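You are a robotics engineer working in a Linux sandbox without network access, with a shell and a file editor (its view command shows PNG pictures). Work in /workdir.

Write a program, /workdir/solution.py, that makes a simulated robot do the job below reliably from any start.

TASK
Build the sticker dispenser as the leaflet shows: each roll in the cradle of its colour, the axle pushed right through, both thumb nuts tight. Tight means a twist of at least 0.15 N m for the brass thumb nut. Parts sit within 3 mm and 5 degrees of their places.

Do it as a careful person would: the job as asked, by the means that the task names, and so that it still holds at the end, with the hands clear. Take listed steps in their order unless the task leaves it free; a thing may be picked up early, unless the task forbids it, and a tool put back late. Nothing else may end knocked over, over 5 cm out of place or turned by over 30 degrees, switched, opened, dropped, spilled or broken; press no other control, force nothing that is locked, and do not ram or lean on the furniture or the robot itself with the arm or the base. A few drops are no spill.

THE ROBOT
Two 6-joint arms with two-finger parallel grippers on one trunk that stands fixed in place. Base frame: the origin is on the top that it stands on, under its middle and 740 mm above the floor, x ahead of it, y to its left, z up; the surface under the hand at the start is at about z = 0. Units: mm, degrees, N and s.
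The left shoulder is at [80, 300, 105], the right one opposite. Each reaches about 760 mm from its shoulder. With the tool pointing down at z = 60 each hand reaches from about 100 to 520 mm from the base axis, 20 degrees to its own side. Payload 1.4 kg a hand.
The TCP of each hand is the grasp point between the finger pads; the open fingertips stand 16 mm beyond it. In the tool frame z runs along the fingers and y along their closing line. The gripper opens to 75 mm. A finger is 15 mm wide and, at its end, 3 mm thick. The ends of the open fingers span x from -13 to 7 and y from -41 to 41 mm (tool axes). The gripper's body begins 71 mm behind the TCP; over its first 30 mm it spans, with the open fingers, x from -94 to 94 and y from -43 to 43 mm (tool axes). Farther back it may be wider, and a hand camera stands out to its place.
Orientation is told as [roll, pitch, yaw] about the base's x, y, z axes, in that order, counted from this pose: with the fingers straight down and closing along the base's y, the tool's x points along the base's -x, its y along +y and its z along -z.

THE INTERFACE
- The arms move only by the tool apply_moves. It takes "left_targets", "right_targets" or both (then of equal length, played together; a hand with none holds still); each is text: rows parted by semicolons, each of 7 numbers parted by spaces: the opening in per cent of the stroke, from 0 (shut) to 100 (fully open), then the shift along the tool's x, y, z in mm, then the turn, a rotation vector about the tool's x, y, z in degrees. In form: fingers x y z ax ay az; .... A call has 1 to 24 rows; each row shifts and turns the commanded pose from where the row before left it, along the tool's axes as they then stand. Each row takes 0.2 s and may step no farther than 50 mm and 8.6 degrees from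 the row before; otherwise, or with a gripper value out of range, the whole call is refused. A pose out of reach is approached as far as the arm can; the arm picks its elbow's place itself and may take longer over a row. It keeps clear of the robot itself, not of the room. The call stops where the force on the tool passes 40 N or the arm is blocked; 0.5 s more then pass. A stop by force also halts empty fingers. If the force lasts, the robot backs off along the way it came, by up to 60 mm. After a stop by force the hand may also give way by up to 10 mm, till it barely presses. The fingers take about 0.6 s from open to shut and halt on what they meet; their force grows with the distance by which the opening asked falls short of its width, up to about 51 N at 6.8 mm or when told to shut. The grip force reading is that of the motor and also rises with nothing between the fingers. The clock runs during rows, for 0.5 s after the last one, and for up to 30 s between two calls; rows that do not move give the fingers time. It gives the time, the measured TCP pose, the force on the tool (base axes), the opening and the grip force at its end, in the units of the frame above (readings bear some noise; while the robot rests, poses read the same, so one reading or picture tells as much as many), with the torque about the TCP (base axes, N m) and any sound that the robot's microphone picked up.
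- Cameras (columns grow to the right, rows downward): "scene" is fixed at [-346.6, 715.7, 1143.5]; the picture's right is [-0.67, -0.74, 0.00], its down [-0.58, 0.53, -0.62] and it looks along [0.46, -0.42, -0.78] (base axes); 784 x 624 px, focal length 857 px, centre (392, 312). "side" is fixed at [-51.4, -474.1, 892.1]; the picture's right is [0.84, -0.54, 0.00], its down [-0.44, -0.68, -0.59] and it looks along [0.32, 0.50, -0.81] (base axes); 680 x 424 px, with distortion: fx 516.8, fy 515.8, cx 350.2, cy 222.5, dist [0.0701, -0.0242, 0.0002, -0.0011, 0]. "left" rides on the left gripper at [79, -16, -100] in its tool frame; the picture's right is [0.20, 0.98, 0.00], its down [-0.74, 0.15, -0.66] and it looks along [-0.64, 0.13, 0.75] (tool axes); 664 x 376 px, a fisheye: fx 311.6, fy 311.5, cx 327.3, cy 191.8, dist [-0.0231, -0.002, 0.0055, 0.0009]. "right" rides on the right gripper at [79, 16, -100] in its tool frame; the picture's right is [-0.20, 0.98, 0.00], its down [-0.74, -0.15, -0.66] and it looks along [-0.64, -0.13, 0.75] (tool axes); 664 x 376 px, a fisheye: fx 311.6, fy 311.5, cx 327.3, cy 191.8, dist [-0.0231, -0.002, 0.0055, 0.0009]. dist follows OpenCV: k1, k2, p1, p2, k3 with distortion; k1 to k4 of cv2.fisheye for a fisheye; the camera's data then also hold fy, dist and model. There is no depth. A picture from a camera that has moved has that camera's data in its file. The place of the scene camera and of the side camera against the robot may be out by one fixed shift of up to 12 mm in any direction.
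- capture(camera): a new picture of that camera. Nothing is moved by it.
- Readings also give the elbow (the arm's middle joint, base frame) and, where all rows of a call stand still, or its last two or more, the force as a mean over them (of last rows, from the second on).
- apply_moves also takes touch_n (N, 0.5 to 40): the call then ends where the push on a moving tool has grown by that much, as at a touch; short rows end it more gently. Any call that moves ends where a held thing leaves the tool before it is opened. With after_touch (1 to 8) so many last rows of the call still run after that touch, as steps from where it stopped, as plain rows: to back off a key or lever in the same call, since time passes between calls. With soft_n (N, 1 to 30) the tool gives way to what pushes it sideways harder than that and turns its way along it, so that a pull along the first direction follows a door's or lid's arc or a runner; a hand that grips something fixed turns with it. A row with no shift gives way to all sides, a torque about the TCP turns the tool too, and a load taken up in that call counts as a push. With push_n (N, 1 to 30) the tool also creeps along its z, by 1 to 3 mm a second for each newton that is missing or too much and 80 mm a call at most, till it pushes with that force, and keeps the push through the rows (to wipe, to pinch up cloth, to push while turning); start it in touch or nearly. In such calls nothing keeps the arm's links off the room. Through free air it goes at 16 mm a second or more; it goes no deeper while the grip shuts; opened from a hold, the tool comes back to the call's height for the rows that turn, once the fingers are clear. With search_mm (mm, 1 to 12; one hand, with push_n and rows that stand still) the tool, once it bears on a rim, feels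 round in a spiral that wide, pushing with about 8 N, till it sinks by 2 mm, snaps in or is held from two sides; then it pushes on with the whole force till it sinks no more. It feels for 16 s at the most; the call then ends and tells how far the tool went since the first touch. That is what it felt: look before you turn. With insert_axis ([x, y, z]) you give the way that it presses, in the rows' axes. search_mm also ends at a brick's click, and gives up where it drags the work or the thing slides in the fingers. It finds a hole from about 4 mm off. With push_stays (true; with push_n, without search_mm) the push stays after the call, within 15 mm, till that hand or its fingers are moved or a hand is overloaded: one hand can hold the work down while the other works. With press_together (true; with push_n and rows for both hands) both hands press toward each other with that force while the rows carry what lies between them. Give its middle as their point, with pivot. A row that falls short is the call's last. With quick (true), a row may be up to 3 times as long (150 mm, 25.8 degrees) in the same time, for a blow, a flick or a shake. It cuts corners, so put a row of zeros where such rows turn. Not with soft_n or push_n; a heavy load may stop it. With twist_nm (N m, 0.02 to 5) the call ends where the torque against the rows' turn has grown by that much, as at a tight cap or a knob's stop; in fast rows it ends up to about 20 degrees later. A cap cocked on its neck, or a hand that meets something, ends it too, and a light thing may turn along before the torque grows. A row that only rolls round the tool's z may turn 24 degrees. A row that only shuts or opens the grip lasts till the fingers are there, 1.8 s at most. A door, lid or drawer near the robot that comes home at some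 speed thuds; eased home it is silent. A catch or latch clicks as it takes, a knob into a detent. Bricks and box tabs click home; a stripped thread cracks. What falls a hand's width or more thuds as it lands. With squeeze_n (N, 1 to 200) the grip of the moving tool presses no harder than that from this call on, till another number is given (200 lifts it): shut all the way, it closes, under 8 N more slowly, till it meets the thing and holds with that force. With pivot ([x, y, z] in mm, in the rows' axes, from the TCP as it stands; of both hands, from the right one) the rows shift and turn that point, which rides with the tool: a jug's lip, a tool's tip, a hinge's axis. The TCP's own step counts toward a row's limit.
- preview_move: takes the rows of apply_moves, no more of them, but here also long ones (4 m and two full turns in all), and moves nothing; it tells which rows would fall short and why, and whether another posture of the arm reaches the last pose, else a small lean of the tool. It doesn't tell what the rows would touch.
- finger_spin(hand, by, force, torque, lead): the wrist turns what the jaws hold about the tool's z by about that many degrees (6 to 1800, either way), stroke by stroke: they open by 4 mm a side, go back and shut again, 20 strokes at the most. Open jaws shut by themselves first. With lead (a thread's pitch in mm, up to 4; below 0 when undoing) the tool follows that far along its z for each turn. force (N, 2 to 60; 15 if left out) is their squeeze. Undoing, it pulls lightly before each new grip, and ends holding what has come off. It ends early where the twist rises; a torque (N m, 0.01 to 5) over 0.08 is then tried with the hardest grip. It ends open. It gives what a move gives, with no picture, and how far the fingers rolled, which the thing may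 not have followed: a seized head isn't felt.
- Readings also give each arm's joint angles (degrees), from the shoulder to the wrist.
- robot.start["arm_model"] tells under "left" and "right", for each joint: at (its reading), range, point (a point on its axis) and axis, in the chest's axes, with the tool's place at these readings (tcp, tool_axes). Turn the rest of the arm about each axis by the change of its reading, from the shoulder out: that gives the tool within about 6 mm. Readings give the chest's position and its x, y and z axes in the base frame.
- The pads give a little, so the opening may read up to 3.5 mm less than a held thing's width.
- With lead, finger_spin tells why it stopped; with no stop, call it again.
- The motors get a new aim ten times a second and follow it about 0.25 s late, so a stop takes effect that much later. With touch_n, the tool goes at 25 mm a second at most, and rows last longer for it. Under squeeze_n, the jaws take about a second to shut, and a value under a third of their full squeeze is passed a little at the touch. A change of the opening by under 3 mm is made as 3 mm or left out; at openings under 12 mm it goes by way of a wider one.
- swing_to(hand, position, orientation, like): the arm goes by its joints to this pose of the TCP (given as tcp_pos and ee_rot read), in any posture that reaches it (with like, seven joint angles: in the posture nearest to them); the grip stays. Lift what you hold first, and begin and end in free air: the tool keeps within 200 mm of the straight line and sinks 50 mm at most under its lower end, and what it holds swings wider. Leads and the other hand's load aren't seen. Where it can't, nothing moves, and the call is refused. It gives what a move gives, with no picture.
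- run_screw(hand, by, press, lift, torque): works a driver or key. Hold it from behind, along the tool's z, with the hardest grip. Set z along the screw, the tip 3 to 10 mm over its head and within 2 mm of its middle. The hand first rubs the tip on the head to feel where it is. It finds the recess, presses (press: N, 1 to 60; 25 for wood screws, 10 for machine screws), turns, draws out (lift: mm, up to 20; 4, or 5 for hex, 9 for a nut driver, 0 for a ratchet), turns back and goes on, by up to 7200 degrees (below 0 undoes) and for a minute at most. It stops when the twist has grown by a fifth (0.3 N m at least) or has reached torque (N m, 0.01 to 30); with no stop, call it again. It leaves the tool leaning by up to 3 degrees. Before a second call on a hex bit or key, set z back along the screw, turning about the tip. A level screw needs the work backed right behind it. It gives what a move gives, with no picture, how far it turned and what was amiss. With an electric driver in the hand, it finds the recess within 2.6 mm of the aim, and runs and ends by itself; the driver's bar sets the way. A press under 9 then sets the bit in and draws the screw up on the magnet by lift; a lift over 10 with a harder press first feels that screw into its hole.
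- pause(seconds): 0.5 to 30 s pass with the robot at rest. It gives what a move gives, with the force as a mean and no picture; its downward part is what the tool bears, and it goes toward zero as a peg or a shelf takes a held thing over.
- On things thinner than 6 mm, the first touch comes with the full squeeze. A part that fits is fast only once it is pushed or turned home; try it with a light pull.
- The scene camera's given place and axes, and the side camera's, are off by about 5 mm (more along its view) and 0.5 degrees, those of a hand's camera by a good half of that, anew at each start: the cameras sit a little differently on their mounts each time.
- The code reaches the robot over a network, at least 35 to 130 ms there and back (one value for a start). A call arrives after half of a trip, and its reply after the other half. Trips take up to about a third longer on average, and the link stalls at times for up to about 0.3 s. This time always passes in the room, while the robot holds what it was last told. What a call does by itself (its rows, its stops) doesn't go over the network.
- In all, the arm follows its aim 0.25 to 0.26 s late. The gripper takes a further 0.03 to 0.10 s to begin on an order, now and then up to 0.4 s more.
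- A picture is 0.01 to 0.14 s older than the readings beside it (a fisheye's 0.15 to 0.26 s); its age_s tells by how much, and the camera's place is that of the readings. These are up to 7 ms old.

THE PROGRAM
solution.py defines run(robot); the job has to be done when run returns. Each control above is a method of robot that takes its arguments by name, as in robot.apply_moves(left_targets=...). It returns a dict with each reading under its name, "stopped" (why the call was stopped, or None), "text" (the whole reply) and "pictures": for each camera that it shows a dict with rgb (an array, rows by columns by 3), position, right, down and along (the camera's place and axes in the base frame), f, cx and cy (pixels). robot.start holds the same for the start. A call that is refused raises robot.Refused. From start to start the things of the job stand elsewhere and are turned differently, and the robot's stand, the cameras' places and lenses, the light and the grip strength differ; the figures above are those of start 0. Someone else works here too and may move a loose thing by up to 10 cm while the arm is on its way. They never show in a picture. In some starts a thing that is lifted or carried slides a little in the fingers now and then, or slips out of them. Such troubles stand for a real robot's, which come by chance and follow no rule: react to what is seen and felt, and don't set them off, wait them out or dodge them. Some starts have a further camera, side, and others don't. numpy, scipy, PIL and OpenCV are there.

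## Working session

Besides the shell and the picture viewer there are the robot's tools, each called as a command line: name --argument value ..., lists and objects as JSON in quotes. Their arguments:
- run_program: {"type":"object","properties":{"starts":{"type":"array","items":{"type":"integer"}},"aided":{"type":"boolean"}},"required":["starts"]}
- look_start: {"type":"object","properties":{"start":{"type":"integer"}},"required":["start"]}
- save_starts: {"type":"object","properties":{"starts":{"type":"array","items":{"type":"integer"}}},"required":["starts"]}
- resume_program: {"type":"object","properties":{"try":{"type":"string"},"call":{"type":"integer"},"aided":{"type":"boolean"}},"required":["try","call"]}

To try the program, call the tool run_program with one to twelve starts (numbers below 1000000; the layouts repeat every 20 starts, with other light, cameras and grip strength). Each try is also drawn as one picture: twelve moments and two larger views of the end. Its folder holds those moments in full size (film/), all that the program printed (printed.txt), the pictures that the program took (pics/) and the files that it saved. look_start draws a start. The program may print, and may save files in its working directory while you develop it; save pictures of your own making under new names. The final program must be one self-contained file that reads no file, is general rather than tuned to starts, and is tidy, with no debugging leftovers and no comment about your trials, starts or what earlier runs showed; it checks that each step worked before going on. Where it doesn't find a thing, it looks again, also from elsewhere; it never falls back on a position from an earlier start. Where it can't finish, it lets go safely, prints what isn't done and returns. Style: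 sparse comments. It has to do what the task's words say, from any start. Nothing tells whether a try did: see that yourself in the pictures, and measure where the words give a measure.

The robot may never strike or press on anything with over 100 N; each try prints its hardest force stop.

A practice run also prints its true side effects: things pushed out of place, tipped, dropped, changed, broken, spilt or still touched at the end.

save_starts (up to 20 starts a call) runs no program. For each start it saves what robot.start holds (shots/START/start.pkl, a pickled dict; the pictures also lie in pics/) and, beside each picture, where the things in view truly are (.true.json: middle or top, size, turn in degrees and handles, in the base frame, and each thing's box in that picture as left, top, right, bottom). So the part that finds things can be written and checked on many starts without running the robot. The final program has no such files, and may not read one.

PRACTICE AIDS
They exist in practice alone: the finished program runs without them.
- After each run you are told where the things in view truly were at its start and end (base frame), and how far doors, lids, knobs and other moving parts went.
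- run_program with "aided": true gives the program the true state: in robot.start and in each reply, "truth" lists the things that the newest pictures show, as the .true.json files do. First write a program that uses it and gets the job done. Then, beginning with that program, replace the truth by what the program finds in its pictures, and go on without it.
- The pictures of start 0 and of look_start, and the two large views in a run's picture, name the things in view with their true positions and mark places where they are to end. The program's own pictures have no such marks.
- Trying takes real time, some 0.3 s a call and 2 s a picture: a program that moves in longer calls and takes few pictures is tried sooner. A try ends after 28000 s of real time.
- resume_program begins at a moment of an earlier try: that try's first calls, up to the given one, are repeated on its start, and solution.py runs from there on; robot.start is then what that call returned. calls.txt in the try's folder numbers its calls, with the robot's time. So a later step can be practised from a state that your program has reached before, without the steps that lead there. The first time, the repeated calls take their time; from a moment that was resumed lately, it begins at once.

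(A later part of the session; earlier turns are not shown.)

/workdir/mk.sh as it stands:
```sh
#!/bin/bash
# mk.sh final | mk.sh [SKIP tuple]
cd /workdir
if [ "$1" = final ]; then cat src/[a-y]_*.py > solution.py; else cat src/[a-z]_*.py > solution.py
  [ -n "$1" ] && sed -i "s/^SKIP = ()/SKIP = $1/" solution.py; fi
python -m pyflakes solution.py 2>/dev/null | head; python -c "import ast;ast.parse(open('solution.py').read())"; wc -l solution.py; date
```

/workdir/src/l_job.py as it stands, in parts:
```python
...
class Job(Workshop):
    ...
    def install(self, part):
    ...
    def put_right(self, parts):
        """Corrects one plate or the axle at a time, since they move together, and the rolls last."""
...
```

```bash
cd /workdir && cat src/l_job.py
```

```text
# ---------------------------------------------------------------- the job

PLATE_PLAY, NUT_START, NUT_OPENING = 3.3, 5.3, 37
PROBES = ((0, 0, 0), (-0.7, 0, 0), (0.7, 0, 0), (0, 0, 0.7), (0, 0, -0.7))
TIGHT, FIRM = 0.17, 0.26  # N m beyond the wrist's own friction


class Job(Workshop):
    def __init__(self, robot):
        super().__init__(robot)
        self.plates = [Plate(f'plate {k + 1}', RACK[k], pose((0, y, SLOT_FLOOR + 24))) for k, y in enumerate(SLOTS)]
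        self.rolls = [Roll(f'{colour} roll', (40, -300, 40), pose((0, y, AXLE_LEVEL)), colour)
                      for colour, y in reversed(CRADLES.items())]
        self.axle = Axle('axle', AXLE_REST, pose((0, 0.7, AXLE_LEVEL - 0.6)))
        self.bar = Bar('peel bar', BAR_REST, pose((STUDS[0, 0], 0, SHOULDER_TOP + 2.8)))
        self.nuts = [Nut(f'thumb nut {k + 1}', (-110, -300, 18), pose((*stud, SHOULDER_TOP + 11.6)))
                     for k, stud in enumerate(STUDS[::-1])]
        self.parts = [*self.plates, *self.rolls, self.axle, self.bar, *self.nuts]

    def survey(self):
        left, right = self.arms
        stored = [*self.plates, self.axle, self.bar]
        for part in stored:
            self.record(part, pose(part.near))
        self.park(right)
        self.orient(left, True)
        self.inspect(left, box((-80, 100), (176, 410), [62]), 260)
        self.park(left)
        views = [self.orient(right, False)]
        for x, y in ((70, -220), (70, -370), (-90, -300)):
            view = self.glance(box((x - 80, x, x + 80), (y - 80, y, y + 80), [40]), 260)
            views += [view] if view else []
        for part in self.rolls + self.nuts:
            merit, T = detect(part, views, self.has_room, part.near)
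            if merit > 1.15 * SURE:
                self.record(part, T, views)
        for part in self.rolls + self.nuts:
            if part.T is None and self.find(part, views):
                self.record(part, part.T, views)

    def stations(self, part):
        """Free places where the part can be set down to be gripped anew."""
        if isinstance(part, Plate):
            places = [plate.goal for plate in self.plates] + [self.board @ pose(place) for place in RACK]
        elif isinstance(part, Roll):
            places = [roll.goal for roll in self.rolls] + [self.board @ pose((x, y, BOARD_TOP + 27.5)) for x, y in CHOCKS]
        elif isinstance(part, Nut):
            places = self.nut_stations(part)
        elif part is self.axle:
            places = [self.board @ pose(AXLE_REST + y * Y) for y in (0, -30, 30)]
        else:
            places = [self.board @ pose(BAR_REST)]
            if part.T is not None and abs(part.T[2, 2]) < 0.8:
                places += [places[0] @ pose(7.2 * Z, turn(Y * tilt)) for tilt in (-55, 55)]
        others = [other for other in self.parts if other is not part and other.T is not None]
        taken = Obstacles([(other.shape, other.T) for other in others])
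        return [T for T in places if taken.clearance(act(T, part.skin)) > 2.5]

    @staticmethod
    def nut_stations(nut):
        """A nut is righted in stages: from its head on to its side, and from there to a tilt at which it falls flat."""
        spots = [(x, y) for x, ys in ((-112, (-160, -80, 0, 80)), (40, (-180, -340)), (-55, (-255, -345))) for y in ys]
        tilt = 999 if nut.T is None else angle(nut.T[:3, 2], Z)
        tilts = [to for to, least in ((35, 37), (48, 37), (90, 120), (105, 120), (180, 181)) if tilt > least]
        ways = [(spot, np.eye(3)) for spot in spots]
        ways += [(spot, turn(Z * yaw) @ turn(X * to)) for spot in spots[4:] for to in tilts for yaw in range(0, 360, 90)]
        return [pose((*spot, BOARD_TOP - (nut.skin @ R[2]).min()), R) for spot, R in ways]

    def set_down(self, arm, goal):
        part = arm.part
        if isinstance(part, Plate):
            self.seat(arm, goal, (15, 15), (1.6, 0.8, 2.5), (0, 0, -24), along=Y)
        elif isinstance(part, Roll):
            self.seat(arm, goal, (46, 8), (2.0, 1.3, 3.0), along=X, seated=(3, 1.7, 5))
        elif part is self.axle:
            self.seat(arm, goal, (14, 12), (2.0, 4.0, 3.0), [(0, -60, 0), (0, 80, 0)], True, X, (3, 9, 4))
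        else:
            self.seat(arm, goal, (12, 8), (2.0, 2.0, 3.0), along=X)
        self.release(arm)
        if abs(goal[2, 2]) < 0.95 and isinstance(part, (Nut, Bar)):
            part.T = None

    # ------------------------------------------------------------ the axle

    def drawn_back(self, home, y):
        """The axle on its line with its tip at y."""
        return shifted(home, Y * (y - act(home, self.axle.tip)[1]))

    def thread_axle(self, arm, home):
        entry = self.drawn_back(home, SLOTS[0] - 9)
        self.travel(arm, arm.aim(up(entry, 15) @ inv(arm.hold)))
        for _ in range(3):
            shaft = act(self.see_held(arm), np.outer(range(-100, 121, 20), Y))
            watching = self.watch(arm, shaft * (1, 1, 0) + (AXLE_LEVEL + 3) * Z, X, [entry])
            self.see_held(arm, watching)
            self.bring(arm, entry, (1.0, 2.5, 1.0), [self.axle.tip, self.axle.mark], watching)
            self.park(self.other(arm))
            if self.push_axle(arm, home):
                return self.release(arm)
            self.withdraw(arm)
        raise Trouble('the axle does not go through the plates')

    def push_axle(self, arm, home):
        """Pushes the axle through in steps too short to tip it in the fingers; where it stubs, tries a little to each side.

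        It drags the plates over in their slots and goes back with them when they are righted, so it is pushed that much farther.
        """
        y, stubs = act(arm.T @ arm.hold, self.axle.tip)[1], []
        for step in itertools.count(1):
            y += 5.5
            tries = sum(abs(y - stub) < 17 for stub in stubs)
            if tries >= len(PROBES):
                return False
            if y > SLOTS[-1] + 16:
                break
            there = self.drawn_back(home, y) @ pose(self.axle.mark, turn(PROBES[tries])) @ pose(-self.axle.mark) @ inv(arm.hold)
            arm.line(there, 4, rest=1)
            if step % 4 == 0:
                self.look(arm)
            lag = there[1, 3] - arm.T[1, 3]
            if lag > 4.5:
                stubs.append(y - lag)
                y = stubs[-1] - 17
                arm.line(self.drawn_back(home, y) @ inv(arm.hold), 4)
        for _ in range(3):
            if (self.see_held(arm) - home)[1, 3] < PLATE_PLAY - 1:
                arm.line(shifted(home, PLATE_PLAY * Y) @ inv(arm.hold), 3, rest=1)
        return True

    def push_home(self, arm, home):
        """Pushes once more. Each time a little more of the tolerance is used, as righting the plates undoes some of it."""
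        if not self.push_axle(arm, home):
            raise Trouble('the axle does not go through the plates')
        self.axle.slack = min(2.5, self.axle.slack + 0.3)
        self.release(arm)

    # ------------------------------------------------------------ the bar and the nuts

    def lay_bar(self, arm, goal):
        self.seat(arm, goal, (18, 18), (0.7, 0.7, 2.5), [(0, -114, 0), (0, 114, 0)], True, X)
        self.release(arm)

    def start_nut(self, arm, goal):
        self.seat(arm, up(goal, NUT_START), (7, 7), (0.6, 0.6, 2), (0, 0, -6), along=X, seated=(1.6, 1.6, 1.25))
        arm.part.strokes = 0
        self.release(arm)

    def stroke(self, nut):
        """The arm and the tool poses for the longest clockwise turn of the nut, with the nut at the origin."""
        tools = poses_of((0, 0, 14), [attitude(0, 0, -yaw) for yaw in np.arange(0, 550, 7.5)]) @ pose(1.5 * X)
        obstacles, ways = self.obstacles(without=nut), []
        for arm in self.arms:
            qs, spares = self.belief.readings(arm.side, pose(nut.goal[:3, 3]) @ tools)
            free = np.array([s > 4 and self.clearance(arm, q, obstacles, NUT_OPENING) > 2.5 for q, s in zip(qs, spares)])
            for first, count in itertools.product(range(48), (7, 13, 19, 25)):
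                span = slice(first, first + count)
                if free[span].all():
                    ways.append((25 / count + stretch(qs[span]).mean() + facing(tools[first], nut.goal) / 4, arm, tools[span]))
        if not ways:
            raise Trouble(f'no hand can turn the {nut.name}')
        return min(ways, key=lambda way: way[0])[1:]

    def see_nut(self, arm, nut):
        """Measures how high the nut stands on its stud."""
        view = self.look(arm)
        fits = [align([view], nut.shape, up(nut.goal, z), (0.4, 0.4, 2, 0.2, 0.2, 0.2), None, (4, 3, 2, 2))
                for z in (nut.height(), 0)]
        fit = max(fits, key=lambda fit: rating(nut, [view], fit))
        if rating(nut, [view], fit) > LIKELY:
            self.record(nut, fit.T)
        elif not self.refit(nut, [view]) or not nut.started():
            nut.T = None
            raise Trouble(f'the {nut.name} is not on its stud')
        if nut.height() < (NUT_START - nut.strokes) / 2:
            self.reject(nut, 'slid down its stud')

    def reject(self, nut, sign):
        """Takes the nut on the stud to be the wrong way up."""
        self.record(nut, nut.T @ OVER)
        nut.loose = True
        raise Trouble(f'the {nut.name} {sign}, so it has to be turned over')

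    @staticmethod
    def strain(arm, poses, idle):
        """Turns the gripped nut step by step until it resists firmly or the pads slip; gives the highest twist."""
        most = 0
        for before, T in zip(poses, poses[1:]):
            for share in (0.5, 1) if most > 0.1 else (1,):
                arm.follow([arm.aim(moved(before, share * gap(before, T)))], rest=1)
                twist = arm.reply[arm.side + '_wrist_torque'][2] - idle
                most = max(most, twist)
                if most > FIRM or most > TIGHT and twist < most - 0.1 or arm.miss(T, (4, 4, 6), (0, 0, 0)) > 12:
                    return most
        return most

    def tighten(self, nut):
        """Runs the nut down stroke by stroke, then strains it until two grips in a row have found it tight."""
        arm, tools = self.stroke(nut)
        self.park(self.other(arm))
        arm.opening, idle, twists, resists = NUT_OPENING, [0.14], [0, 0, 0], False
        self.travel(arm, arm.aim(up(pose(nut.T[:3, 3]) @ tools[0], 35)))
        rounds = 10 + 400 // len(tools)
        for _ in range(rounds):
            self.see_nut(arm, nut)
            poses = pose((*nut.goal[:2, 3], nut.T[2, 3])) @ tools
            arm.sync()
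            arm.settle(poses[0], (1.3, 1.3, 1.2), tries=1)
            arm.set_opening(0, squeeze_n=200)
            if not 17 < arm.width < 24:
                raise Trouble(f'the fingers did not close on the {nut.name}')
            nut.strokes += 1
            if resists:
                twists.append(self.strain(arm, poses, np.median(idle)))
                resists = twists[-1] > 0.12
            else:
                resists = arm.drive([arm.aim(T) for T in poses[1:]], twist_nm=0.15)
                twist = arm.reply[arm.side + '_wrist_torque'][2]
                resists, idle = resists or twist > 0.33, idle + [twist] * int(not resists)
            arm.set_opening(NUT_OPENING)
            nut.tight = min(twists[-2:]) > FIRM or min(twists[-3:]) > TIGHT
            if nut.tight:
                break
            reached = np.argmin([norm(gap(T, arm.T)[3:]) for T in poses])
            arm.sync()
            arm.follow([arm.aim(T) for T in poses[reached::-1]], rest=1)
        arm.line(up(arm.T, 40))
        self.see_nut(arm, nut)
        if max(twists) < 0.12 and nut.strokes > rounds:
            self.reject(nut, 'turns freely')
        if not nut.home():
            nut.tight = False
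            raise Trouble(f'the {nut.name} is not tight on the bar')

    # ------------------------------------------------------------ the order of things

    def advance(self, part):
        """Takes the part one move nearer to its place."""
        put, ending, lift = self.set_down, {}, 25
        if part.pinches and (part.in_row(part.T) or self.axle.in_row(self.axle.last)):
            return self.pinch(part)
        elif isinstance(part, Roll):
            ending = {'passing': lambda tools: [up(tools, 30), up(tools, 58)]}
        elif isinstance(part, Nut) and part.started():
            return self.tighten(part)
        elif isinstance(part, Nut):
            part.loose = False
            put, ending = self.start_nut, {'extra': lambda arm, tools: facing(tools, part.goal) + 30 * (1 + tools[..., 2, 2])}
        elif part is self.bar:
            put = self.lay_bar
        elif part is self.axle and part.in_row(part.T):
            put, lift, ending = self.push_home, 0, {'passing': lambda tools: []}
        elif part is self.axle:
            put, ending = self.thread_axle, {
                'passing': lambda tools: [shifted(tools, (0, y, z)) for y, z in ((-80, 0), (-160, 0), (-238, 0), (-232, 20))],
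                'extra': lambda arm, tools: 6 * (arm.side == 'left')}  # the left hand is in a better place to watch the tip
        move = plan(self, part, part.goal, self.stations(part) if lift else [], **ending)
        try:
            self.pick(part, move, lift)
            (put if move.final else self.set_down)(move.arm, move.end if lift else part.nearest_twin(move.end, move.start))
        except Trouble:
            move.arm.shunned += [move.arm.aim(T @ move.grip.T) for T in (move.start, move.end)]
            raise

    def withdraw(self, arm):
        """Takes the held part straight out of whatever it is in."""
        arm.sync()
        now = arm.T @ arm.hold
        if arm.part is self.axle and self.axle.in_row(now):
            arm.line(self.drawn_back(self.axle.nearest_twin(self.axle.goal, now), SLOTS[0] - 16) @ inv(arm.hold), 5, rest=1)
        elif act(now, arm.part.skin)[:, 2].min() < CRUISE:
            arm.line(up(arm.T, CRUISE - act(now, arm.part.skin)[:, 2].min()))

    def put_aside(self, arm):
        self.withdraw(arm)
        self.see_held(arm)
        options = [self.leaving(arm, T) for T in self.stations(arm.part)]
        options = [(cost + norm(gap(T, arm.T)[:3]) / 300 + 3 * (arm.part.off(T, arm.part.goal)[0] < 1), T)
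                   for cost, T in options if T is not None]
        if not options:
            raise Trouble(f'there is no place to put the {arm.part.name} aside')
        self.set_down(arm, min(options, key=lambda option: option[0])[1])

    def let_go(self, arm):
        """Lowers a part that cannot be put aside until it nearly touches something, and opens the hand."""
        obstacles, drop = self.obstacles(arm), 0
        while drop < 300 and self.clearance(arm, arm.aim(up(arm.T, -drop - 2)), obstacles, arm.grip.loose, True) > 1:
            drop += 2
        arm.line(up(arm.T, -drop), rest=1)
        self.release(arm)

    def recover(self):
        """Frees both hands, an empty one first, and parks them."""
        for arm in sorted(self.arms, key=lambda arm: bool(arm.part and arm.holding())):
            for free in (self.put_aside, self.put_aside, self.let_go, self.release):
                if arm.part and arm.holding():
                    with contextlib.suppress(Trouble):
                        self.park(self.other(arm))
                    with contextlib.suppress(Trouble):
                        free(arm)
            if arm.part:
                arm.part.near, arm.part = (arm.T @ arm.hold)[:3, 3], None
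            if arm.T[2, 3] < 110:
                with contextlib.suppress(Trouble):
                    arm.sync()
                    arm.set_opening(arm.width + 14 if arm.opening == 0 else arm.opening)
                    arm.line(back(arm.T, 45))
        for arm in self.arms:
            with contextlib.suppress(Trouble):
                self.park(arm)

    def install(self, part):
        failures, failed = 0, False
        for arm in self.arms:
            arm.shunned = []
        for _ in range(18):
            try:
                if failed:
                    self.recover()
                failed = False
                if part.T is None and not self.find(part):
                    break
                if part.home():
                    return
                self.advance(part)
            except Trouble as trouble:
                print(f'Trying again: {trouble}.')
                failures, failed = failures + 1, True
            if failures > 6:
                break
        raise Trouble(f'the {part.name} could not be put in its place')

    def review(self, parts):
        """Looks the row over from above. Plates and rolls that are on the axle cannot have left it."""
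        views = [self.glance(box((-36, 0, 36), (y - 60, y, y + 60), [72]), 190, along=Z) for y in (-55, 55)]
        views = [view for view in views if view and view.located]
        for part in parts if views else ():
            locked = part.pinches and self.axle.in_row(self.axle.last)
            if not (self.gauge(part, views) or locked or part.T is None or self.refit(part, views)):
                part.T = None

    def put_right(self, parts):
        """Corrects one plate or the axle at a time, since they move together, and the rolls last."""
        for _ in range(20):
            self.review(parts)
            wrong = [part for part in parts if not part.home()]
            if not wrong:
                return
            for part in wrong if isinstance(wrong[0], Roll) else wrong[:1]:
                self.install(part)

    def work(self):
        self.survey()
        row = [*self.plates, self.axle, *self.rolls]
        for stage, checked in ((self.plates, self.plates), (self.rolls, self.plates + self.rolls),
                               ([self.axle], row), ([self.bar, *self.nuts], row)):
            for part in stage:
                self.install(part)
            self.put_right(checked)


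def facing(tools, goal):
    """The cost of a hand camera that looks away from the middle of the base."""
    return 1 - tools[..., :2, 0] @ unit(goal[:2, 3])


def run(robot):
    job = Job(robot)
    try:
        job.work()
    except Exception as trouble:
        print(f'Stopped: {trouble}.')
    job.recover()
    left = [part.name for part in job.parts if not part.home()]
    print('Not done: ' + ', '.join(left) + '.' if left else 'The dispenser is built.')
```

```bash
cd /workdir && cat dev/resume.py && grep -nE "Trying again|Stopped|built|Not done|PLAN axle|pic 10[0-9]" runs/034_start160/printed.txt | head -40
```

```text
"""python dev/resume.py RUN (PIC | 'PLAN axle') [experiment file]: builds solution.py that resumes there; prints the call."""
import sys, base64, zlib, re
exec(open('/workdir/dev/lib.py').read())
run, at = sys.argv[1], sys.argv[2]
text = open(f'/workdir/runs/{run}/printed.txt').read()
if not at.isdigit():
    at = re.findall(r'\] pic (\d+) ', text[:text.index(at)])[-1]
n = int(at)
log = load(run)
b = Belief()
first = log[min(log)]
boot = first.get('boot')
if boot:
    b.kit, b.x, b.P = boot
else:
    k = [float(v) for v in re.findall(r'^kit \[(.*)\]', text, re.M)[-1].split()]
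    b.kit = pose((k[0], k[1], 0))
qs, board = {}, np.eye(4)
for m in sorted(log):
    r = log[m]
    if m > n: break
    if r['side'] in qs: b.drift(r['side'], abs(r['q'] - qs[r['side']]))
    qs[r['side']] = r['q']
    if 'board' not in r or re.search(rf'\] pic {m} .*NOT LOCATED', text): continue
    step = gap(np.eye(4), r['board'] @ inv(board)); board = r['board']
    if abs(step).max() > 0.01: b.unsettle(step)
    b.learn(r['side'], r['q'], r['tool'], np.diag([.25, .25, .3, .07, .07, .07]) ** 2)
r = log[n]
parts = {name: T for name, _, T in r['items']}
parts.update({name: T for name, _, T in r['fits']})
arms = {}
for side in ('left', 'right'):
    q = [x for m, x in sorted(log.items()) if x['side'] == side and (m <= n or boot)]
    q = ([x for x in q if x['n'] <= n] or q or [None])[-1]
    arms[side] = dict(mount=q['mount'], balance=q['balance'], lens=q['lens']) if q else first['arms'][side]
state = dict(kit=b.kit, x=b.x, P=b.P, board=board, parts=parts, arms=arms)
calls = [l.split() for l in open(f'/workdir/runs/{run}/calls.txt')]
caps = [c for c in calls if c[3] == 'capture']
call = r.get('call') or int(caps[n - 1][0])
src = ''.join(open(f).read() for f in sorted(glob.glob('/workdir/src/[a-z]_*.py')))
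def plain(v):
    if isinstance(v, dict): return '{' + ', '.join(f'{k!r}: {plain(x)}' for k, x in v.items()) + '}'
    if isinstance(v, np.ndarray): return f'np.array({v.tolist()!r})'
    return repr(v.item() if isinstance(v, np.generic) else v)
src += f'\nBOOT = {plain(state)}\nCALL0 = {call}\n' + (open(sys.argv[3]).read() if len(sys.argv) > 3 else '')
open('/workdir/solution.py', 'w').write(src)
print('try', run, 'call', call, 'pic', n, 't', r['t'], [' '.join(c) for c in calls if c[0] == str(call)])
341:PLAN axle right cost 5.1 final w 19.6 z [ 0.    0.5  -0.87] [ 0.    0.5  -0.87] 1.3s
436:[667] pic 100 right kit 0.53/333 [ 0.02 -0.14  0.15  0.   -0.03  0.02] 
439:[671] pic 101 right kit 0.57/283 [ 0.61 -0.76 -0.07 -0.09 -0.05 -0.1 ] 
442:[674] pic 102 right kit 0.57/323 [ 0.2  -0.3   0.03 -0.04 -0.   -0.04] 
447:[681] pic 103 right kit 0.46/251 [-0.92  0.85  0.23 -0.02  0.02  0.22] 
450:[693] pic 104 left kit 0.79/611 [-0.15  1.4  -0.14  0.14  0.1   0.21] 
451:[699] pic 105 left kit 0.71/572 [ 0.17  0.72 -0.79  0.16  0.06  0.15] 
454:[708] pic 106 left kit 0.69/746 [-0.43 -0.66 -0.38 -0.    0.02 -0.13] 
457:[723] pic 107 right kit 0.92/268 [ 0.25 -1.04 -0.61 -0.13  0.06 -0.14] 
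458:[729] pic 108 right kit 0.90/268 [ 0.7  -0.84  0.47 -0.05 -0.   -0.09] 
460:Trying again: no hand can bring the axle to its place.
462:Trying again: no hand can bring the axle to its place.
463:Trying again: no hand can bring the axle to its place.
464:Trying again: no hand can bring the axle to its place.
465:Trying again: no hand can bring the axle to its place.
466:Trying again: no hand can bring the axle to its place.
467:Trying again: no hand can bring the axle to its place.
468:Stopped: the axle could not be put in its place.
469:Not done: axle, peel bar, thumb nut 1, thumb nut 2.
```

```bash
cd /workdir && export OMP_NUM_THREADS=1 && python dev/resume.py 034_start160 103; sed -n 440,460p runs/034_start160/printed.txt
```

```text
try 034_start160 call 398 pic 103 t 680.6 ['398 680.7 s capture']
  held axle 0.03/1 v1 UNSURE at [-2.9 -4.   0.8 -1.   0.  -0.8] hold [-95.3  -2.4  73.2] chg [0. 0. 0.]
    line err [-4.5 -6.7  3.1 -1.1  0.7 -0.7] F [-0.8, -4.9, 3.9]
[674] pic 102 right kit 0.57/323 [ 0.2  -0.3   0.03 -0.04 -0.   -0.04] 
  held axle 0.03/1 v1 UNSURE at [-2.7 -3.8  0.8 -1.1  0.  -0.8] hold [-95.3  -2.4  73.2] chg [0. 0. 0.]
    line err [-4.  -6.2  3.  -1.1  0.6 -0.3] F [-2.7, -6.3, 2.3]
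    opening 32 -> 32.0 0.0
    line err [-0.8  1.4 -0.1 -0.  -0.3 -0.1] F [0.2, 0.5, -3.0]
[681] pic 103 right kit 0.46/251 [-0.92  0.85  0.23 -0.02  0.02  0.22] 
  refit axle FAILED 0.00 n0
  [687] travel right [-20. -20.  95.  80.   0.   0.] err [ 0.5 -1.5  0.8 -0.1 -0.3 -0.1]
[693] pic 104 left kit 0.79/611 [-0.15  1.4  -0.14  0.14  0.1   0.21] 
[699] pic 105 left kit 0.71/572 [ 0.17  0.72 -0.79  0.16  0.06  0.15] 
  gauge axle FAILED 0.03/3 [ 0.  0.  0. -0.  0.  0.]
  study axle False 
[708] pic 106 left kit 0.69/746 [-0.43 -0.66 -0.38 -0.    0.02 -0.13] 
  detect axle 0.55 [106] [ 178.7 -274.     6.9] y [ 0.02  1.   -0.02] z [0.   0.02 1.  ] 6s
  [718] travel left [ 20. -20.  95.  80.   0.   0.] err [-1.4  0.8  0.9  0.1  0.6 -0.2]
[723] pic 107 right kit 0.92/268 [ 0.25 -1.04 -0.61 -0.13  0.06 -0.14] 
[729] pic 108 right kit 0.90/268 [ 0.7  -0.84  0.47 -0.05 -0.   -0.09] 
  study axle True [ 175.93 -283.04    7.12]
Trying again: no hand can bring the axle to its place.
```

resume_program --try "034_start160" --call 398

```text
start 160: the program ran to its end; ended at 767 s after 55 calls; force stops 0; side effects: none; picture: runs/035_start160/film.png
truly, at the start (base frame, mm): divider plate middle [340.0, 490.0, 36.0], turned 0.0 degrees; divider plate middle [340.0, 451.0, 36.0], turned 0.0 degrees; divider plate middle [340.0, 412.0, 36.0], turned 0.0 degrees; divider plate middle [340.0, 373.0, 36.0], turned 0.0 degrees; divider plate middle [340.0, 334.0, 36.0], turned 0.0 degrees; divider plate middle [340.0, 295.0, 36.0], turned 0.0 degrees; divider plate middle [340.0, 256.0, 36.0], turned 0.0 degrees; purple sticker roll middle [425.0, -251.0, 40.0], turned 125.0 degrees; yellow sticker roll middle [265.0, -135.0, 40.0], turned -90.0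 degrees; green sticker roll middle [404.0, -335.0, 40.0], turned -107.0 degrees; blue sticker roll middle [373.0, -80.0, 40.0], turned -58.0 degrees; red sticker roll middle [215.0, -297.0, 40.0], turned 93.0 degrees; orange sticker roll middle [203.0, -204.0, 40.0], turned 23.0 degrees; steel axle middle [410.0, 80.0, 28.0], turned -90.0 degrees; peel bar middle [200.0, 375.0, 27.0], turned -90.0 degrees; brass thumb nut middle [147.0, -176.0, 18.0], turned -84.0 degrees
truly, at the end (base frame, mm): divider plate middle [280.0, 180.0, 46.0], turned 0.0 degrees; divider plate middle [280.0, 147.0, 46.0], turned 0.0 degrees; divider plate middle [280.0, 113.0, 46.0], turned 0.0 degrees; divider plate middle [280.0, 81.0, 46.0], turned 0.0 degrees; divider plate middle [280.0, 48.0, 46.0], turned 0.0 degrees; divider plate middle [280.0, 15.0, 46.0], turned 0.0 degrees; divider plate middle [280.0, -19.0, 46.0], turned 0.0 degrees; purple sticker roll middle [279.0, 164.0, 58.0], turned -90.0 degrees; yellow sticker roll middle [279.0, 131.0, 58.0], turned -90.0 degrees; green sticker roll middle [279.0, 97.0, 58.0], turned -90.0 degrees; blue sticker roll middle [280.0, 64.0, 58.0], turned 90.0 degrees; red sticker roll middle [280.0, 33.0, 58.0], turned -90.0 degrees; orange sticker roll middle [280.0, 2.0, 58.0], turned 90.0 degrees; steel axle middle [213.0, -20.0, 34.0], turned -18.0 degrees; peel bar middle [200.0, 375.0, 27.0], turned -90.0 degrees; brass thumb nut middle [147.0, -176.0, 18.0], turned -84.0 degrees
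```

```bash
cd /workdir && ./mk.sh >/dev/null; grep -vE "line err|opening|travel" runs/035_start160/printed.txt | cut -c1-170 | head -80
```

```text
    REPLY None ['taken']
    REPLY None ['taken']
[691] pic 1 left kit 0.73/684 [ 1.1   0.07  0.05 -0.15 -0.15  0.21] 
[695] pic 2 left kit 0.81/587 [-1.32 -0.95 -0.32  0.06  0.19 -0.23] 
  gauge plate 1 ok 0.79/78 [-0.2  0.4 -0.  -1.  -0.  -0.1]
  gauge plate 2 ok 0.95/82 [ 0.   2.5 -0.2 -6.9 -0.  -0.1]
  gauge plate 3 ok 0.95/64 [-0.1  2.7 -0.2 -7.2 -0.  -0.1]
  gauge plate 4 ok 0.69/115 [-0.3  0.3 -0.  -0.3 -0.  -0.1]
  gauge plate 5 ok 0.86/180 [-0.5  0.   0.  -0.3 -0.1  0.1]
  gauge plate 6 ok 0.72/116 [-0.2  0.2 -0.  -0.7 -0.1 -0. ]
  gauge plate 7 ok 0.86/124 [-0.2  0.2 -0.  -0.6 -0.  -0.1]
REVIEW wrong: ['plate 2', 'plate 3']
PINCH plate 2
[700] pic 3 left kit 0.62/483 [0.17 0.97 0.03 0.12 0.02 0.05] 
[702] pic 4 left kit 0.62/468 [ 0.53  0.33  0.1  -0.05 -0.07  0.1 ] 
[713] pic 5 left kit 0.69/749 [ 0.19 -0.2  -0.22 -0.04 -0.07  0.  ] 
[717] pic 6 left kit 0.72/591 [-0.74 -0.83 -0.23  0.05  0.06 -0.18] 
  gauge plate 1 ok 0.85/120 [-0.2  0.1 -0.1 -0.  -0.1 -0.1]
  gauge plate 2 ok 0.81/108 [-0.3  0.5 -0.1 -1.3 -0.   0. ]
  gauge plate 3 ok 0.75/97 [-0.3  2.6 -0.2 -7.1 -0.  -0.1]
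  gauge plate 4 ok 0.55/91 [-0.3  0.2 -0.  -0.3 -0.  -0.1]
  gauge plate 5 ok 0.87/144 [-0.4  0.   0.1 -0.1  0.   0. ]
  gauge plate 6 ok 0.78/98 [-0.5  0.3 -0.  -0.7 -0.   0. ]
  gauge plate 7 ok 0.75/98 [-0.2  0.2 -0.  -0.7  0.  -0.1]
REVIEW wrong: ['plate 3']
PINCH plate 3
[721] pic 7 left kit 0.63/446 [ 0.5   0.19  0.24 -0.05 -0.08  0.14] 
[724] pic 8 left kit 0.55/355 [ 0.11  0.18 -0.01  0.07 -0.04 -0.06] 
[735] pic 9 left kit 0.68/785 [ 0.23  0.17 -0.5  -0.05  0.02  0.03] 
[739] pic 10 left kit 0.76/586 [-0.73 -0.85 -0.1   0.01  0.06 -0.14] 
  gauge plate 1 ok 0.83/117 [-0.3  0.  -0.1  0.1 -0.1 -0.1]
  gauge plate 2 ok 0.76/102 [-0.1  0.4 -0.1 -1.  -0.  -0.1]
  gauge plate 3 ok 0.74/130 [-0.2  0.2 -0.1 -0.5 -0.1 -0. ]
  gauge plate 4 ok 0.49/81 [ 0.   0.2 -0.  -0.3  0.  -0.1]
  gauge plate 5 ok 0.87/135 [-0.5  0.  -0.1 -0.1 -0.   0.1]
  gauge plate 6 ok 0.84/104 [-0.5  0.3 -0.1 -0.7 -0.   0. ]
  gauge plate 7 ok 0.75/99 [-0.3  0.2 -0.  -0.5 -0.  -0.1]
REVIEW wrong: []
[744] pic 11 left kit 0.53/393 [ 0.36  0.48  0.34  0.03 -0.07  0.05] 
[748] pic 12 left kit 0.79/599 [-0.68 -1.07 -0.14 -0.01  0.03 -0.11] 
  gauge plate 1 ok 0.86/120 [-0.2  0.1 -0.1 -0.  -0.1 -0.1]
  gauge plate 2 ok 0.79/106 [-0.1  0.4 -0.1 -1.1 -0.  -0.1]
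  gauge plate 3 ok 0.77/131 [-0.3  0.3 -0.1 -0.4 -0.1 -0.2]
  gauge plate 4 ok 0.53/87 [ 0.1  0.2  0.  -0.5  0.  -0.1]
  gauge plate 5 ok 0.88/138 [-0.5  0.  -0.  -0.2 -0.   0. ]
  gauge plate 6 ok 0.83/104 [-0.5  0.3 -0.1 -0.8 -0.1  0. ]
  gauge plate 7 ok 0.80/106 [-0.3  0.2 -0.  -0.6 -0.  -0.1]
  gauge purple roll ok 0.68/79 [-0.8  0.8 -0.2  0.   0.   0.3]
  gauge yellow roll ok 0.89/111 [-1.   0.9 -0.1  0.5  0.   0. ]
  gauge green roll ok 0.82/113 [-0.8  0.2 -0.2  0.3 -0.   0.1]
  gauge blue roll ok 0.81/110 [-0.6  3.9 -0.  -0.4 -0.  -0.1]
  gauge red roll ok 0.95/111 [-0.6  3.1 -0.3 -0.6 -0.   0.1]
  gauge orange roll ok 0.93/91 [-0.2  3.5 -0.3 -0.9 -0.  -0.3]
REVIEW wrong: ['blue roll', 'red roll', 'orange roll']
PINCH blue roll
[753] pic 13 left kit 0.64/643 [ 0.42  0.21 -0.07  0.02 -0.1   0.09] 
[755] pic 14 left kit 0.75/622 [-0.    0.1  -0.05 -0.    0.02  0.07] 
PINCH red roll
Trying again: no hand can set the red roll straight.
PINCH red roll
Trying again: no hand can set the red roll straight.
PINCH red roll
Trying again: no hand can set the red roll straight.
PINCH red roll
Trying again: no hand can set the red roll straight.
PINCH red roll
Trying again: no hand can set the red roll straight.
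PINCH red roll
Trying again: no hand can set the red roll straight.
PINCH red roll
Trying again: no hand can set the red roll straight.
Stopped: the red roll could not be put in its place.
Not done: red roll, orange roll, axle, peel bar, thumb nut 1, thumb nut 2.
END 767
kit [274.61  87.14   0.  ]
real 72s cpu 15s pics 14
                                                                                                                                                                          
```

View /workdir/runs/035_start160/film.png

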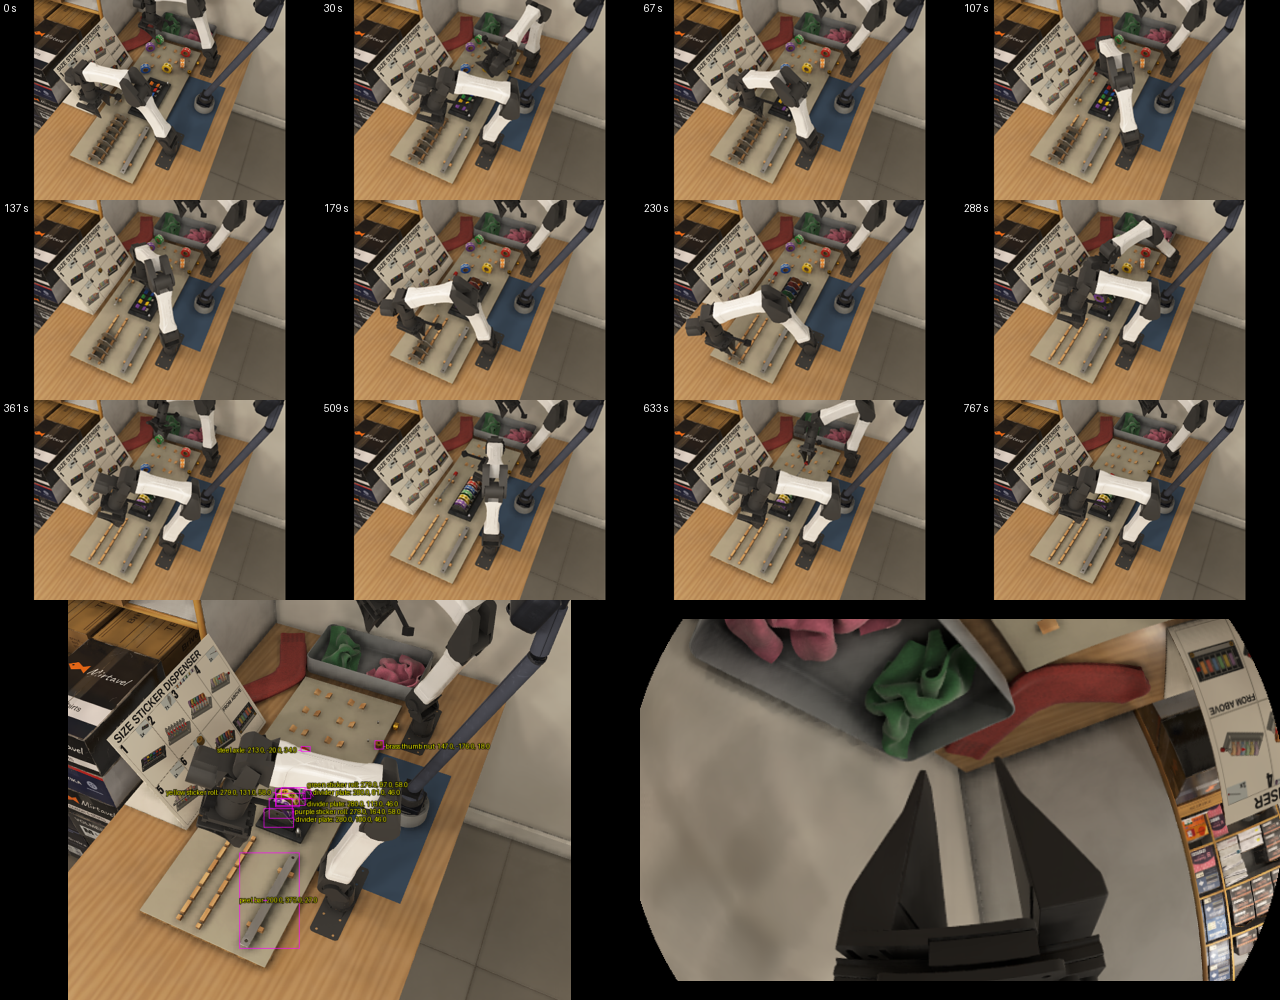

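```bash
cd /workdir && grep -n "BOOT" -A14 src/z_dev.py | cut -c1-200 | head -60; cat src/g_parts.py; cat src/h_find.py
```

```text
25:    if not LOG and BOOT: v.rec.update(boot=STATE['boot'], arms=BOOT['arms'])
26-    LOG.append(v.rec)
27-_vi = View.__init__
28-def _vinit(self, picture):
29-    _vi(self, picture); self.raw = picture['rgb']
30-View.__init__ = _vinit
31-wrap(Scene, 'snap', _snap)
32-def _loc(job, f, v, arm, guess=None):
33-    v.rec.update(board=job.board, T=v.T, tool=v.tool, items=_items(job, v), mount=arm.mount, balance=v.balance)
34-    print(f'[{_t():.0f}] pic {v.n} {arm.side} kit {f.share:.2f}/{f.count:.0f}', gap(v.T0, v.tool), '' if v.located else 'NOT LOCATED')
35-wrap(Scene, 'localise', _loc)
36-wrap(Belief, 'unsettle', lambda b, r, *a: print('  BASE SLID', a))
37-wrap(Belief, 'loosen', lambda b, r, *a: print('  LOOSEN', a))
38-wrap(Scene, 'calibrate_camera', lambda j, f, arm, v: print('  mount', arm.side, f'{f.share:.2f}', arm.mount[:3, 3]))
39-_align = align
--
114:BOOT, CALL0, experiment = None, 0, None
115-class Proxy:
116-    def __init__(self, robot): self._r, self.n, self.start, self.Refused = robot, CALL0, dict(robot.start), robot.Refused
117-    def __getattr__(self, name):
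118-        f = getattr(self._r, name)
119-        def g(**k):
120-            self.n += 1
121-            return f(**k)
122-        return g
123-def truth(job, label=''):
124-    if not job.robot.start.get('truth'): return
125-    r = job.robot.capture(camera='scene')
126-    things = sorted(r['truth'], key=lambda t: t['centre'][1])
127-    o = (inv(job.belief.base()) @ job.board)[:2, 3]
128-    o = [min(v, key=lambda a: abs(a - c)) for v, c in zip(((280, 330), range(-70, 181, 50)), o)]
--
134:    if not BOOT: return _survey(self)
135:    b = self.belief; b.kit, b.x, b.P, self.board = BOOT['kit'], BOOT['x'], BOOT['P'], BOOT['board']
136-    STATE['job'] = self; STATE['boot'] = (b.kit, b.x.copy(), b.P.copy())
137-    for arm in self.arms:
138:        arm.mount, arm.balance = BOOT['arms'][arm.side]['mount'], BOOT['arms'][arm.side]['balance']
139-    for p in self.parts:
140:        if p.name in BOOT['parts']: self.record(p, BOOT['parts'][p.name])
141-    if experiment:
142-        experiment(self); raise Trouble('experiment over')
143-Job.survey = _sv
144-def run(robot):
145-    t = time.time()
146-    robot = Proxy(robot)
147:    if BOOT:
148:        robot.start['pictures'] = {s: {**a['lens'], 'rgb': np.zeros((376, 664, 3), 'u1')} for s, a in BOOT['arms'].items()}
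149-    try:
150-        _run(robot)
151-        print('END', f'{_t():.0f}')
152-    except Exception:
153-        traceback.print_exc(file=sys.stdout)
154-    finally:
155-        j = STATE['job']
156-        if j: print('kit', inv(j.belief.base())[:3, 3])
157-        print(f'real {time.time() - t:.0f}s cpu {time.process_time():.0f}s pics {STATE["n"]}')
158-        for r in LOG: r['rgb'] = cv2.imencode('.png', r['rgb'])[1]
159-        pickle.dump(LOG, open('log.pkl', 'wb')); pickle.dump(CALLS, open('calls.pkl', 'wb'))
160-        print(' ' * 3000)


# ---------------------------------------------------------------- the parts and the ways to hold them

OVER = pose(R=turn(180 * X))


class Grip:
    """A tool pose in a part's frame, with the point `at` between the pads, `depth` short of the fingertips."""

    def __init__(self, R, at, depth, width, wide, loose, cost=0.0):
        self.T = pose(np.asarray(at) - R @ (0, 0, 15.3 - depth), R)
        self.depth, self.width, self.wide, self.loose, self.cost = depth, width, wide, loose, cost

    def at(self, T):
        other = copy.copy(self)
        other.T = T
        return other


def spins(axis, step, flip=None):
    turns = turn(np.outer(np.arange(0, 360, step), axis))
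    return poses_of((0, 0, 0), turns if flip is None else np.vstack([turns, turns @ turn(180 * flip)]))


def across(lean, yaw=90):
    """Fingers closing along x, leaning along y."""
    return turn(X * lean) @ attitude(0, 0, yaw)


def lying(tilt, height, step, last=180):
    """Ways to rest on a level top: tilted about x, turned about the vertical, the middle so high above it."""
    return [(turn(Z * yaw) @ turn(X * tilt), height) for yaw in range(0, last, step)]


class Part:
    """T is the pose where the part rests, or None while it is unknown or in a hand; last is where it was last known to rest."""
    axis, colour, squeeze, rests, askew, pinches, slips = None, None, 200, (), (), (), (0, -0.7, 0.7, -1.4, 1.4)
    mark, pivot, tolerance, play = np.zeros(3), np.zeros(3), (2.4, 4.5), np.ones(3)

    def __init__(self, name, near, goal, colour=None):
        self.name, self.near, self.goal, self.colour = name, np.asarray(near, float), goal, colour or self.colour
        self.shape = copy.copy(self.shape)
        self.T = self.last = self.grip_width = None
        self.doubted = []

    def nearest_twin(self, T, like):
        """Of the poses that look the same as T, the one that is turned most like another."""
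        twins = T @ self.twins
        T = twins[np.einsum('kij,ij->k', twins[:, :3, :3], like[:3, :3]).argmax()]
        if self.axis is not None:
            T = T @ pose(R=turn(self.axis * (turn_of(T[:3, :3].T @ like[:3, :3]) @ self.axis)))
        return T

    def off(self, T, goal):
        T = self.nearest_twin(T, goal)
        return norm((act(T, self.mark) - act(goal, self.mark)) * self.play), norm(gap(goal, T)[3:])

    def in_row(self, T):
        return bool(self.pinches) and all(np.less(self.off(T, self.goal), (4.5, 10))) and abs(T - self.goal)[2, 3] < 1.5

    def at_rest(self, T):
        return T

    def home(self):
        return self.T is not None and all(np.less(self.off(self.T, self.goal), self.tolerance))


class Plate(Part):
    shape, skin, twins, size = PLATE, PLATE.skin(6), spins(Z, 180), 3
    rests, tolerance = lying(90, 1.5, 10, 360) + lying(0, 24, 10), (2.2, 3.2)
    pivot, give = -20 * Z, (0.7, 0.4, 0.3, 5, 0.3, 0.5)
    pinches = [Grip(attitude(0, lean, 0), (36.5 - lean / 10, 0, lean / 10 - 6), 5, 3, 22, 22) for lean in (0, 10, 20, 30)]
    grips = [Grip(attitude(0, lean, 0), (0, 0, 13), depth, 3, 22, 16, (11 - depth) / 3)
             for lean in range(-50, 51, 10) for depth in (11, 5)]


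class Roll(Part):
    shape, skin, twins, size, axis, squeeze = ROLL, ROLL.skin(7), spins(Y, 15, Z), 22, Y, 25
    rests, tolerance, play = lying(0, 27.5, 15) + lying(90, 11, 180), (1.85, 3.5), np.array([0.6, 1, 0.6])
    give, pinches = (1, 2.5, 0.7, 2, 0.3, 2), [Grip(DOWN, (0, 0, 27.5), 8, 22, 32.5, 32.5)]
    askew = lying(20, 29, 20, 360) + lying(45, 27, 30, 360) + lying(70, 20, 60, 360)
    grips = [Grip(across(lean), across(lean) @ (0.5 + depth / 4, 0, 0), depth, 55, 73, 64, (17 - depth) / 5)
             for lean in range(-60, 61, 10) for depth in (17, 14, 11, 7)]
    grips += [Grip(DOWN, (0, 0, 20), 12, 22, 38, 29, 4.0)]


class Axle(Part):
    shape, skin, twins, size, axis, colour = AXLE, AXLE.skin(7), spins(Y, 10), 8, Y, 'red'
    rests, mark, tip, give, slack = lying(-1.5, 7, 4, 360), -112 * Y, 123 * Y, (1, 5, 0.8, 0.3, 0.1, 0.4), 1.6
    slips = np.arange(1.4, -8, -0.7)
    grips = [Grip(across(lean, yaw), (0, y, 0), depth, 19.6, 36, 32, abs(y + 112) / 6 + (12 - depth) / 4)
             for lean in range(-50, 51, 10) for yaw in (90, -90) for y in (-112, -115) for depth in (12, 8)]
    grips += [Grip(across(lean, yaw), (0, -15, 0), depth, 7.7, 26, 22, (13 - depth) / 5)
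              for lean in range(-40, 41, 20) for yaw in (90, -90) for depth in (13, 6)]

    def knob_on_line(self, T):
        x, y, z = act(T, self.mark)
        return SLOTS[0] - 235 < y < SLOTS[0] and np.hypot(x, z - AXLE_LEVEL) < 12

    def in_row(self, T):
        if T is None:
            return False
        x, y, z = act(T, self.tip)
        return self.knob_on_line(T) or SLOTS[0] - 3 < y < SLOTS[-1] + 40 and np.hypot(x, z - AXLE_LEVEL) < 16 and T[1, 1] > 0.98

    def at_rest(self, T):
        """Only the plates can hold the knob on the row's line, and they hide the shaft."""
        return pose(act(T, self.mark) - self.mark, self.nearest_twin(self.goal, T)[:3, :3]) if self.knob_on_line(T) else T

    def home(self):
        """The first plate, if it stands upright, keeps the knob from going too far."""
        return self.in_row(self.T) and (self.T - self.goal)[1, 3] > -self.slack


class Bar(Part):
    shape, skin, twins, colour = BAR, BAR.skin(7), spins(Z, 180, Y), 'steel'
    grips = [Grip(across(lean), (0, y, 0), depth, 20, 38, 28, abs(y) / 40 + (12 - depth) / 5)
             for lean in range(-40, 41, 10) for y in (0, -30, 30) for depth in (12, 2)]
    grips += [Grip(turn(Y * 90) @ across(lean), (0, 0, 0), 2, 4.6, 24, 22, 1.0) for lean in range(-40, 41, 10)]


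class Nut(Part):
    """Its two faces look alike, but the thread takes only one way up; z is the face that is thought to belong on top."""
    shape, skin, twins, size, axis, colour, squeeze = NUT, NUT.skin(4), spins(Z, 15), 12, Z, 'brass', 25
    rests, tolerance = lying(0, 6, 180) + lying(90, 11, 20), (2.8, 8.0)
    strokes, tight, loose = 0, False, False
    askew = lying(20, 9, 45, 360) + lying(45, 12, 30, 360) + lying(70, 12, 30, 360)
    grips = [Grip(attitude(0, lean, 0), (0, 0, 0), 4.5 - abs(lean) / 15, 22, 40, 34) for lean in range(-50, 51, 10)]
    grips += [Grip(attitude(0, lean, 0), (0, 0, 0), 5, 22, 38, 32, 2.0) for lean in (-90, -80, -65, 65, 80)]
    grips += [Grip(attitude(0, lean, 0), attitude(0, lean, 0) @ (4, 0, 0), 0.5, 22, 38, 32, 2.0) for lean in (-55, -45)]
    grips += [Grip(attitude(0, lean, 0), (0, 0, 0), -abs(lean) / 30, 22, 32, 30, 2.5) for lean in range(-45, 46, 15)]
    grips += [Grip(attitude(0, lean, 0), (0, 0, 0), 2.5, 22, 30, 29, 3.5) for lean in (-90, -80, -65, 65, 80)]
    grips += [grip.at(OVER @ grip.T) for grip in grips]

    def nearest_twin(self, T, like):
        return super().nearest_twin(T @ OVER if T[:3, 2] @ like[:3, 2] < -0.3 else T, like)

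    def height(self):
        return (self.T - self.goal)[2, 3]

    def started(self):
        if self.T is None or self.loose:
            return False
        return norm((self.T - self.goal)[:2, 3]) < 7 and -4 < self.height() < 12 and abs(self.T[2, 2]) > 0.88

    def home(self):
        return self.tight and super().home()


# ---------------------------------------------------------------- finding a part in pictures

AREA_X, AREA_Y, SURE, LIKELY = (-330, 290), (-475, 520), 0.48, 0.33


def floors(place, within):
    """The levels that a thing near this place may rest on."""
    inside = min(place[0] - BOARD_X[0], BOARD_X[1] - place[0], BOARD_Y[1] - abs(place[1]))
    return [BOARD_TOP] * int(inside > -within) + [0.0] * int(inside < within) + [SLOT_FLOOR, 30.0] * int(on_base(place, within))


def colour_leads(part, views, level, count):
    """Places at this level where the views agree on the part's colour, the best first."""
    xs, ys = np.arange(*AREA_X, 3.0), np.arange(*AREA_Y, 3.0)
    grid = np.stack(np.meshgrid(xs, ys, [level], indexing='ij'), -1)[:, :, 0]
    total, seen = 0, 0
    for view in views:
        if level not in view.open:
            coarse = view.shows(grid[::3, ::3].reshape(-1, 3)).reshape(grid[::3, ::3].shape[:2])
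            pixels = view.pixels(grid)
            view.open[level] = pixels, np.kron(coarse, np.ones((3, 3)))[:len(xs), :len(ys)] * view.inside(pixels)
        pixels, shown = view.open[level]
        total += np.sqrt(cv2.GaussianBlur(view.colours(pixels, view.tint(part.colour)) * shown, (0, 0), part.size / 6))
        seen += np.sqrt(cv2.GaussianBlur(shown, (0, 0), part.size / 6))
    glow, leads = total / (seen + 0.5), []
    while len(leads) < count and glow.max() > 0.25:
        leads.append(grid[np.unravel_index(glow.argmax(), glow.shape)])
        glow[norm(grid - leads[-1]) < 1.6 * part.size + 10] = 0
    return leads


def rating(part, views, fit, expected=False):
    """How well a fit bears out that the part is there, from 0 to 1. Where it is expected, a washed-out colour will do."""
    edges = fit.share * fit.count / (fit.count + 8)
    if part.colour is None:
        return edges
    colour = min(1, coloured(views, part.shape, fit.T[None], part.colour)[0] / 0.55)
    return edges * (0.75 + 0.25 * colour if expected or isinstance(part, Axle) else colour)


def match(part, views, place, span, rests, heights=(0,), expected=False):
    """The best rated pose of the part near a place, and its rating."""
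    step = 3.0 if span < 20 else 4.0
    offsets = np.arange(-span, span + 1, step)
    shifts = np.vstack([(0, 0, 0), box(offsets, offsets, heights)])
    views = [view for view in views if view.inside(view.pixels(place), -20)]
    guesses = []
    for level, (R, height) in itertools.product(floors(place, span + 10), rests):
        poses = poses_of((*(place - R @ part.mark)[:2], level + height) + shifts, R)
        merit = search(views, part.shape, poses, 2, 70)
        if part.colour:
            merit *= 0.2 + coloured(views, part.shape, poses, part.colour)
        guesses.append((merit.max(), poses[merit.argmax()]))
    best = (0.0, None)
    for _, T in sorted(guesses, key=lambda guess: -guess[0])[:4] if views else ():
        fit = align(views, part.shape, T, (4, 4, 2, 5, 5, 8), pose(T[:3, 3]), (5, 4, 3, 2, 2))
        best = max(best, (rating(part, views, fit, expected), fit.T), key=lambda found: found[0])
    return best


def trace(bar, views, about):
    """Finds the bar, however it lies, as a line of places that have its colour in the last two views."""
    cloud = about * (1, 1, 0) + box(np.arange(-180, 181, 3), np.arange(-180, 181, 3), np.arange(3, 60, 4))
    for view in views[-2:]:
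        cloud = cloud[view.colours(view.pixels(cloud), view.tint(bar.colour)) > 0.5]
        cloud = cloud[view.shows(cloud)]
    best, dice = (0.0, None), np.random.default_rng(0)
    for _ in range(3):
        if len(cloud) < 30 or not views or best[0] > 1.3 * SURE:
            break
        on_line = max((off_segment(cloud, *dice.choice(cloud, 2, replace=False)) < 11 for _ in range(200)), key=np.sum)
        middle = cloud[on_line].mean(0)
        along = np.linalg.svd(cloud[on_line] - middle, full_matrices=False)[2][0]
        side = unit(np.cross(along, Z))
        flat = pose(middle, np.c_[side, along, np.cross(side, along)])
        for roll, odds in ((0, 1), (90, 0.95), (30, 0.8), (60, 0.8), (120, 0.8), (150, 0.8)):
            T = flat @ pose(R=turn(Y * roll))
            for spans in ((6, 0, 9, 3, 0, 2), (0, 90, 0, 0, 0, 0), (3, 6, 3, 1, 0, 1), (0, 30, 0, 0, 0, 0)):
                poses = around(T, T @ pose(R=turn(-Y * roll)), spans, (1.5, 1.5, 1.5, 1, 1, 1))
                T = poses[search(views, bar.shape, poses, 1.2, 150).argmax()]
                fit = align(views, bar.shape, T, (3, 4, 3, 2, 4, 2), T, (3, 2, 2))
                T = fit.T
            best = max(best, (odds * rating(bar, views, fit), fit.T), key=lambda found: found[0])
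        cloud = cloud[~on_line]
    return best


def detect(part, views, has_room, about):
    """Looks for the part by its colour, or tile by tile about a place; gives the rating and the pose."""
    if isinstance(part, Bar):
        return trace(part, views, about)
    if part.colour:
        leads = [(lead, part.size / 2 + 6) for lead in colour_leads(part, views, 6 + 1.2 * part.size, 7)]
    else:
        leads = [(about + shift, 28) for shift in sorted(box((-60, 0, 60), (-60, 0, 60), [0]), key=norm)]
    best = (0.0, None)
    for askew in (False, True):
        for place, span in leads:
            if best[0] < 1.3 * SURE and (part.askew or not askew):
                rests, heights = (part.askew, (0, 6, 12)) if askew else (part.rests, (0,))
                merit, T = match(part, views, place, span, rests, heights)
                if T is not None and merit > best[0] + 0.05 * askew and has_room(part, T):
                    best = merit, T
    return best
```

```bash
cd /workdir && export OMP_NUM_THREADS=1 && cat > dev/x_axle.py <<'E'
def experiment(job):
    job.axle.T = None
    job.install(job.axle)
    job.put_right([*job.plates, job.axle, *job.rolls])
E
python dev/resume.py 034_start160 103 dev/x_axle.py
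```

```text
try 034_start160 call 398 pic 103 t 680.6 ['398 680.7 s capture']
```

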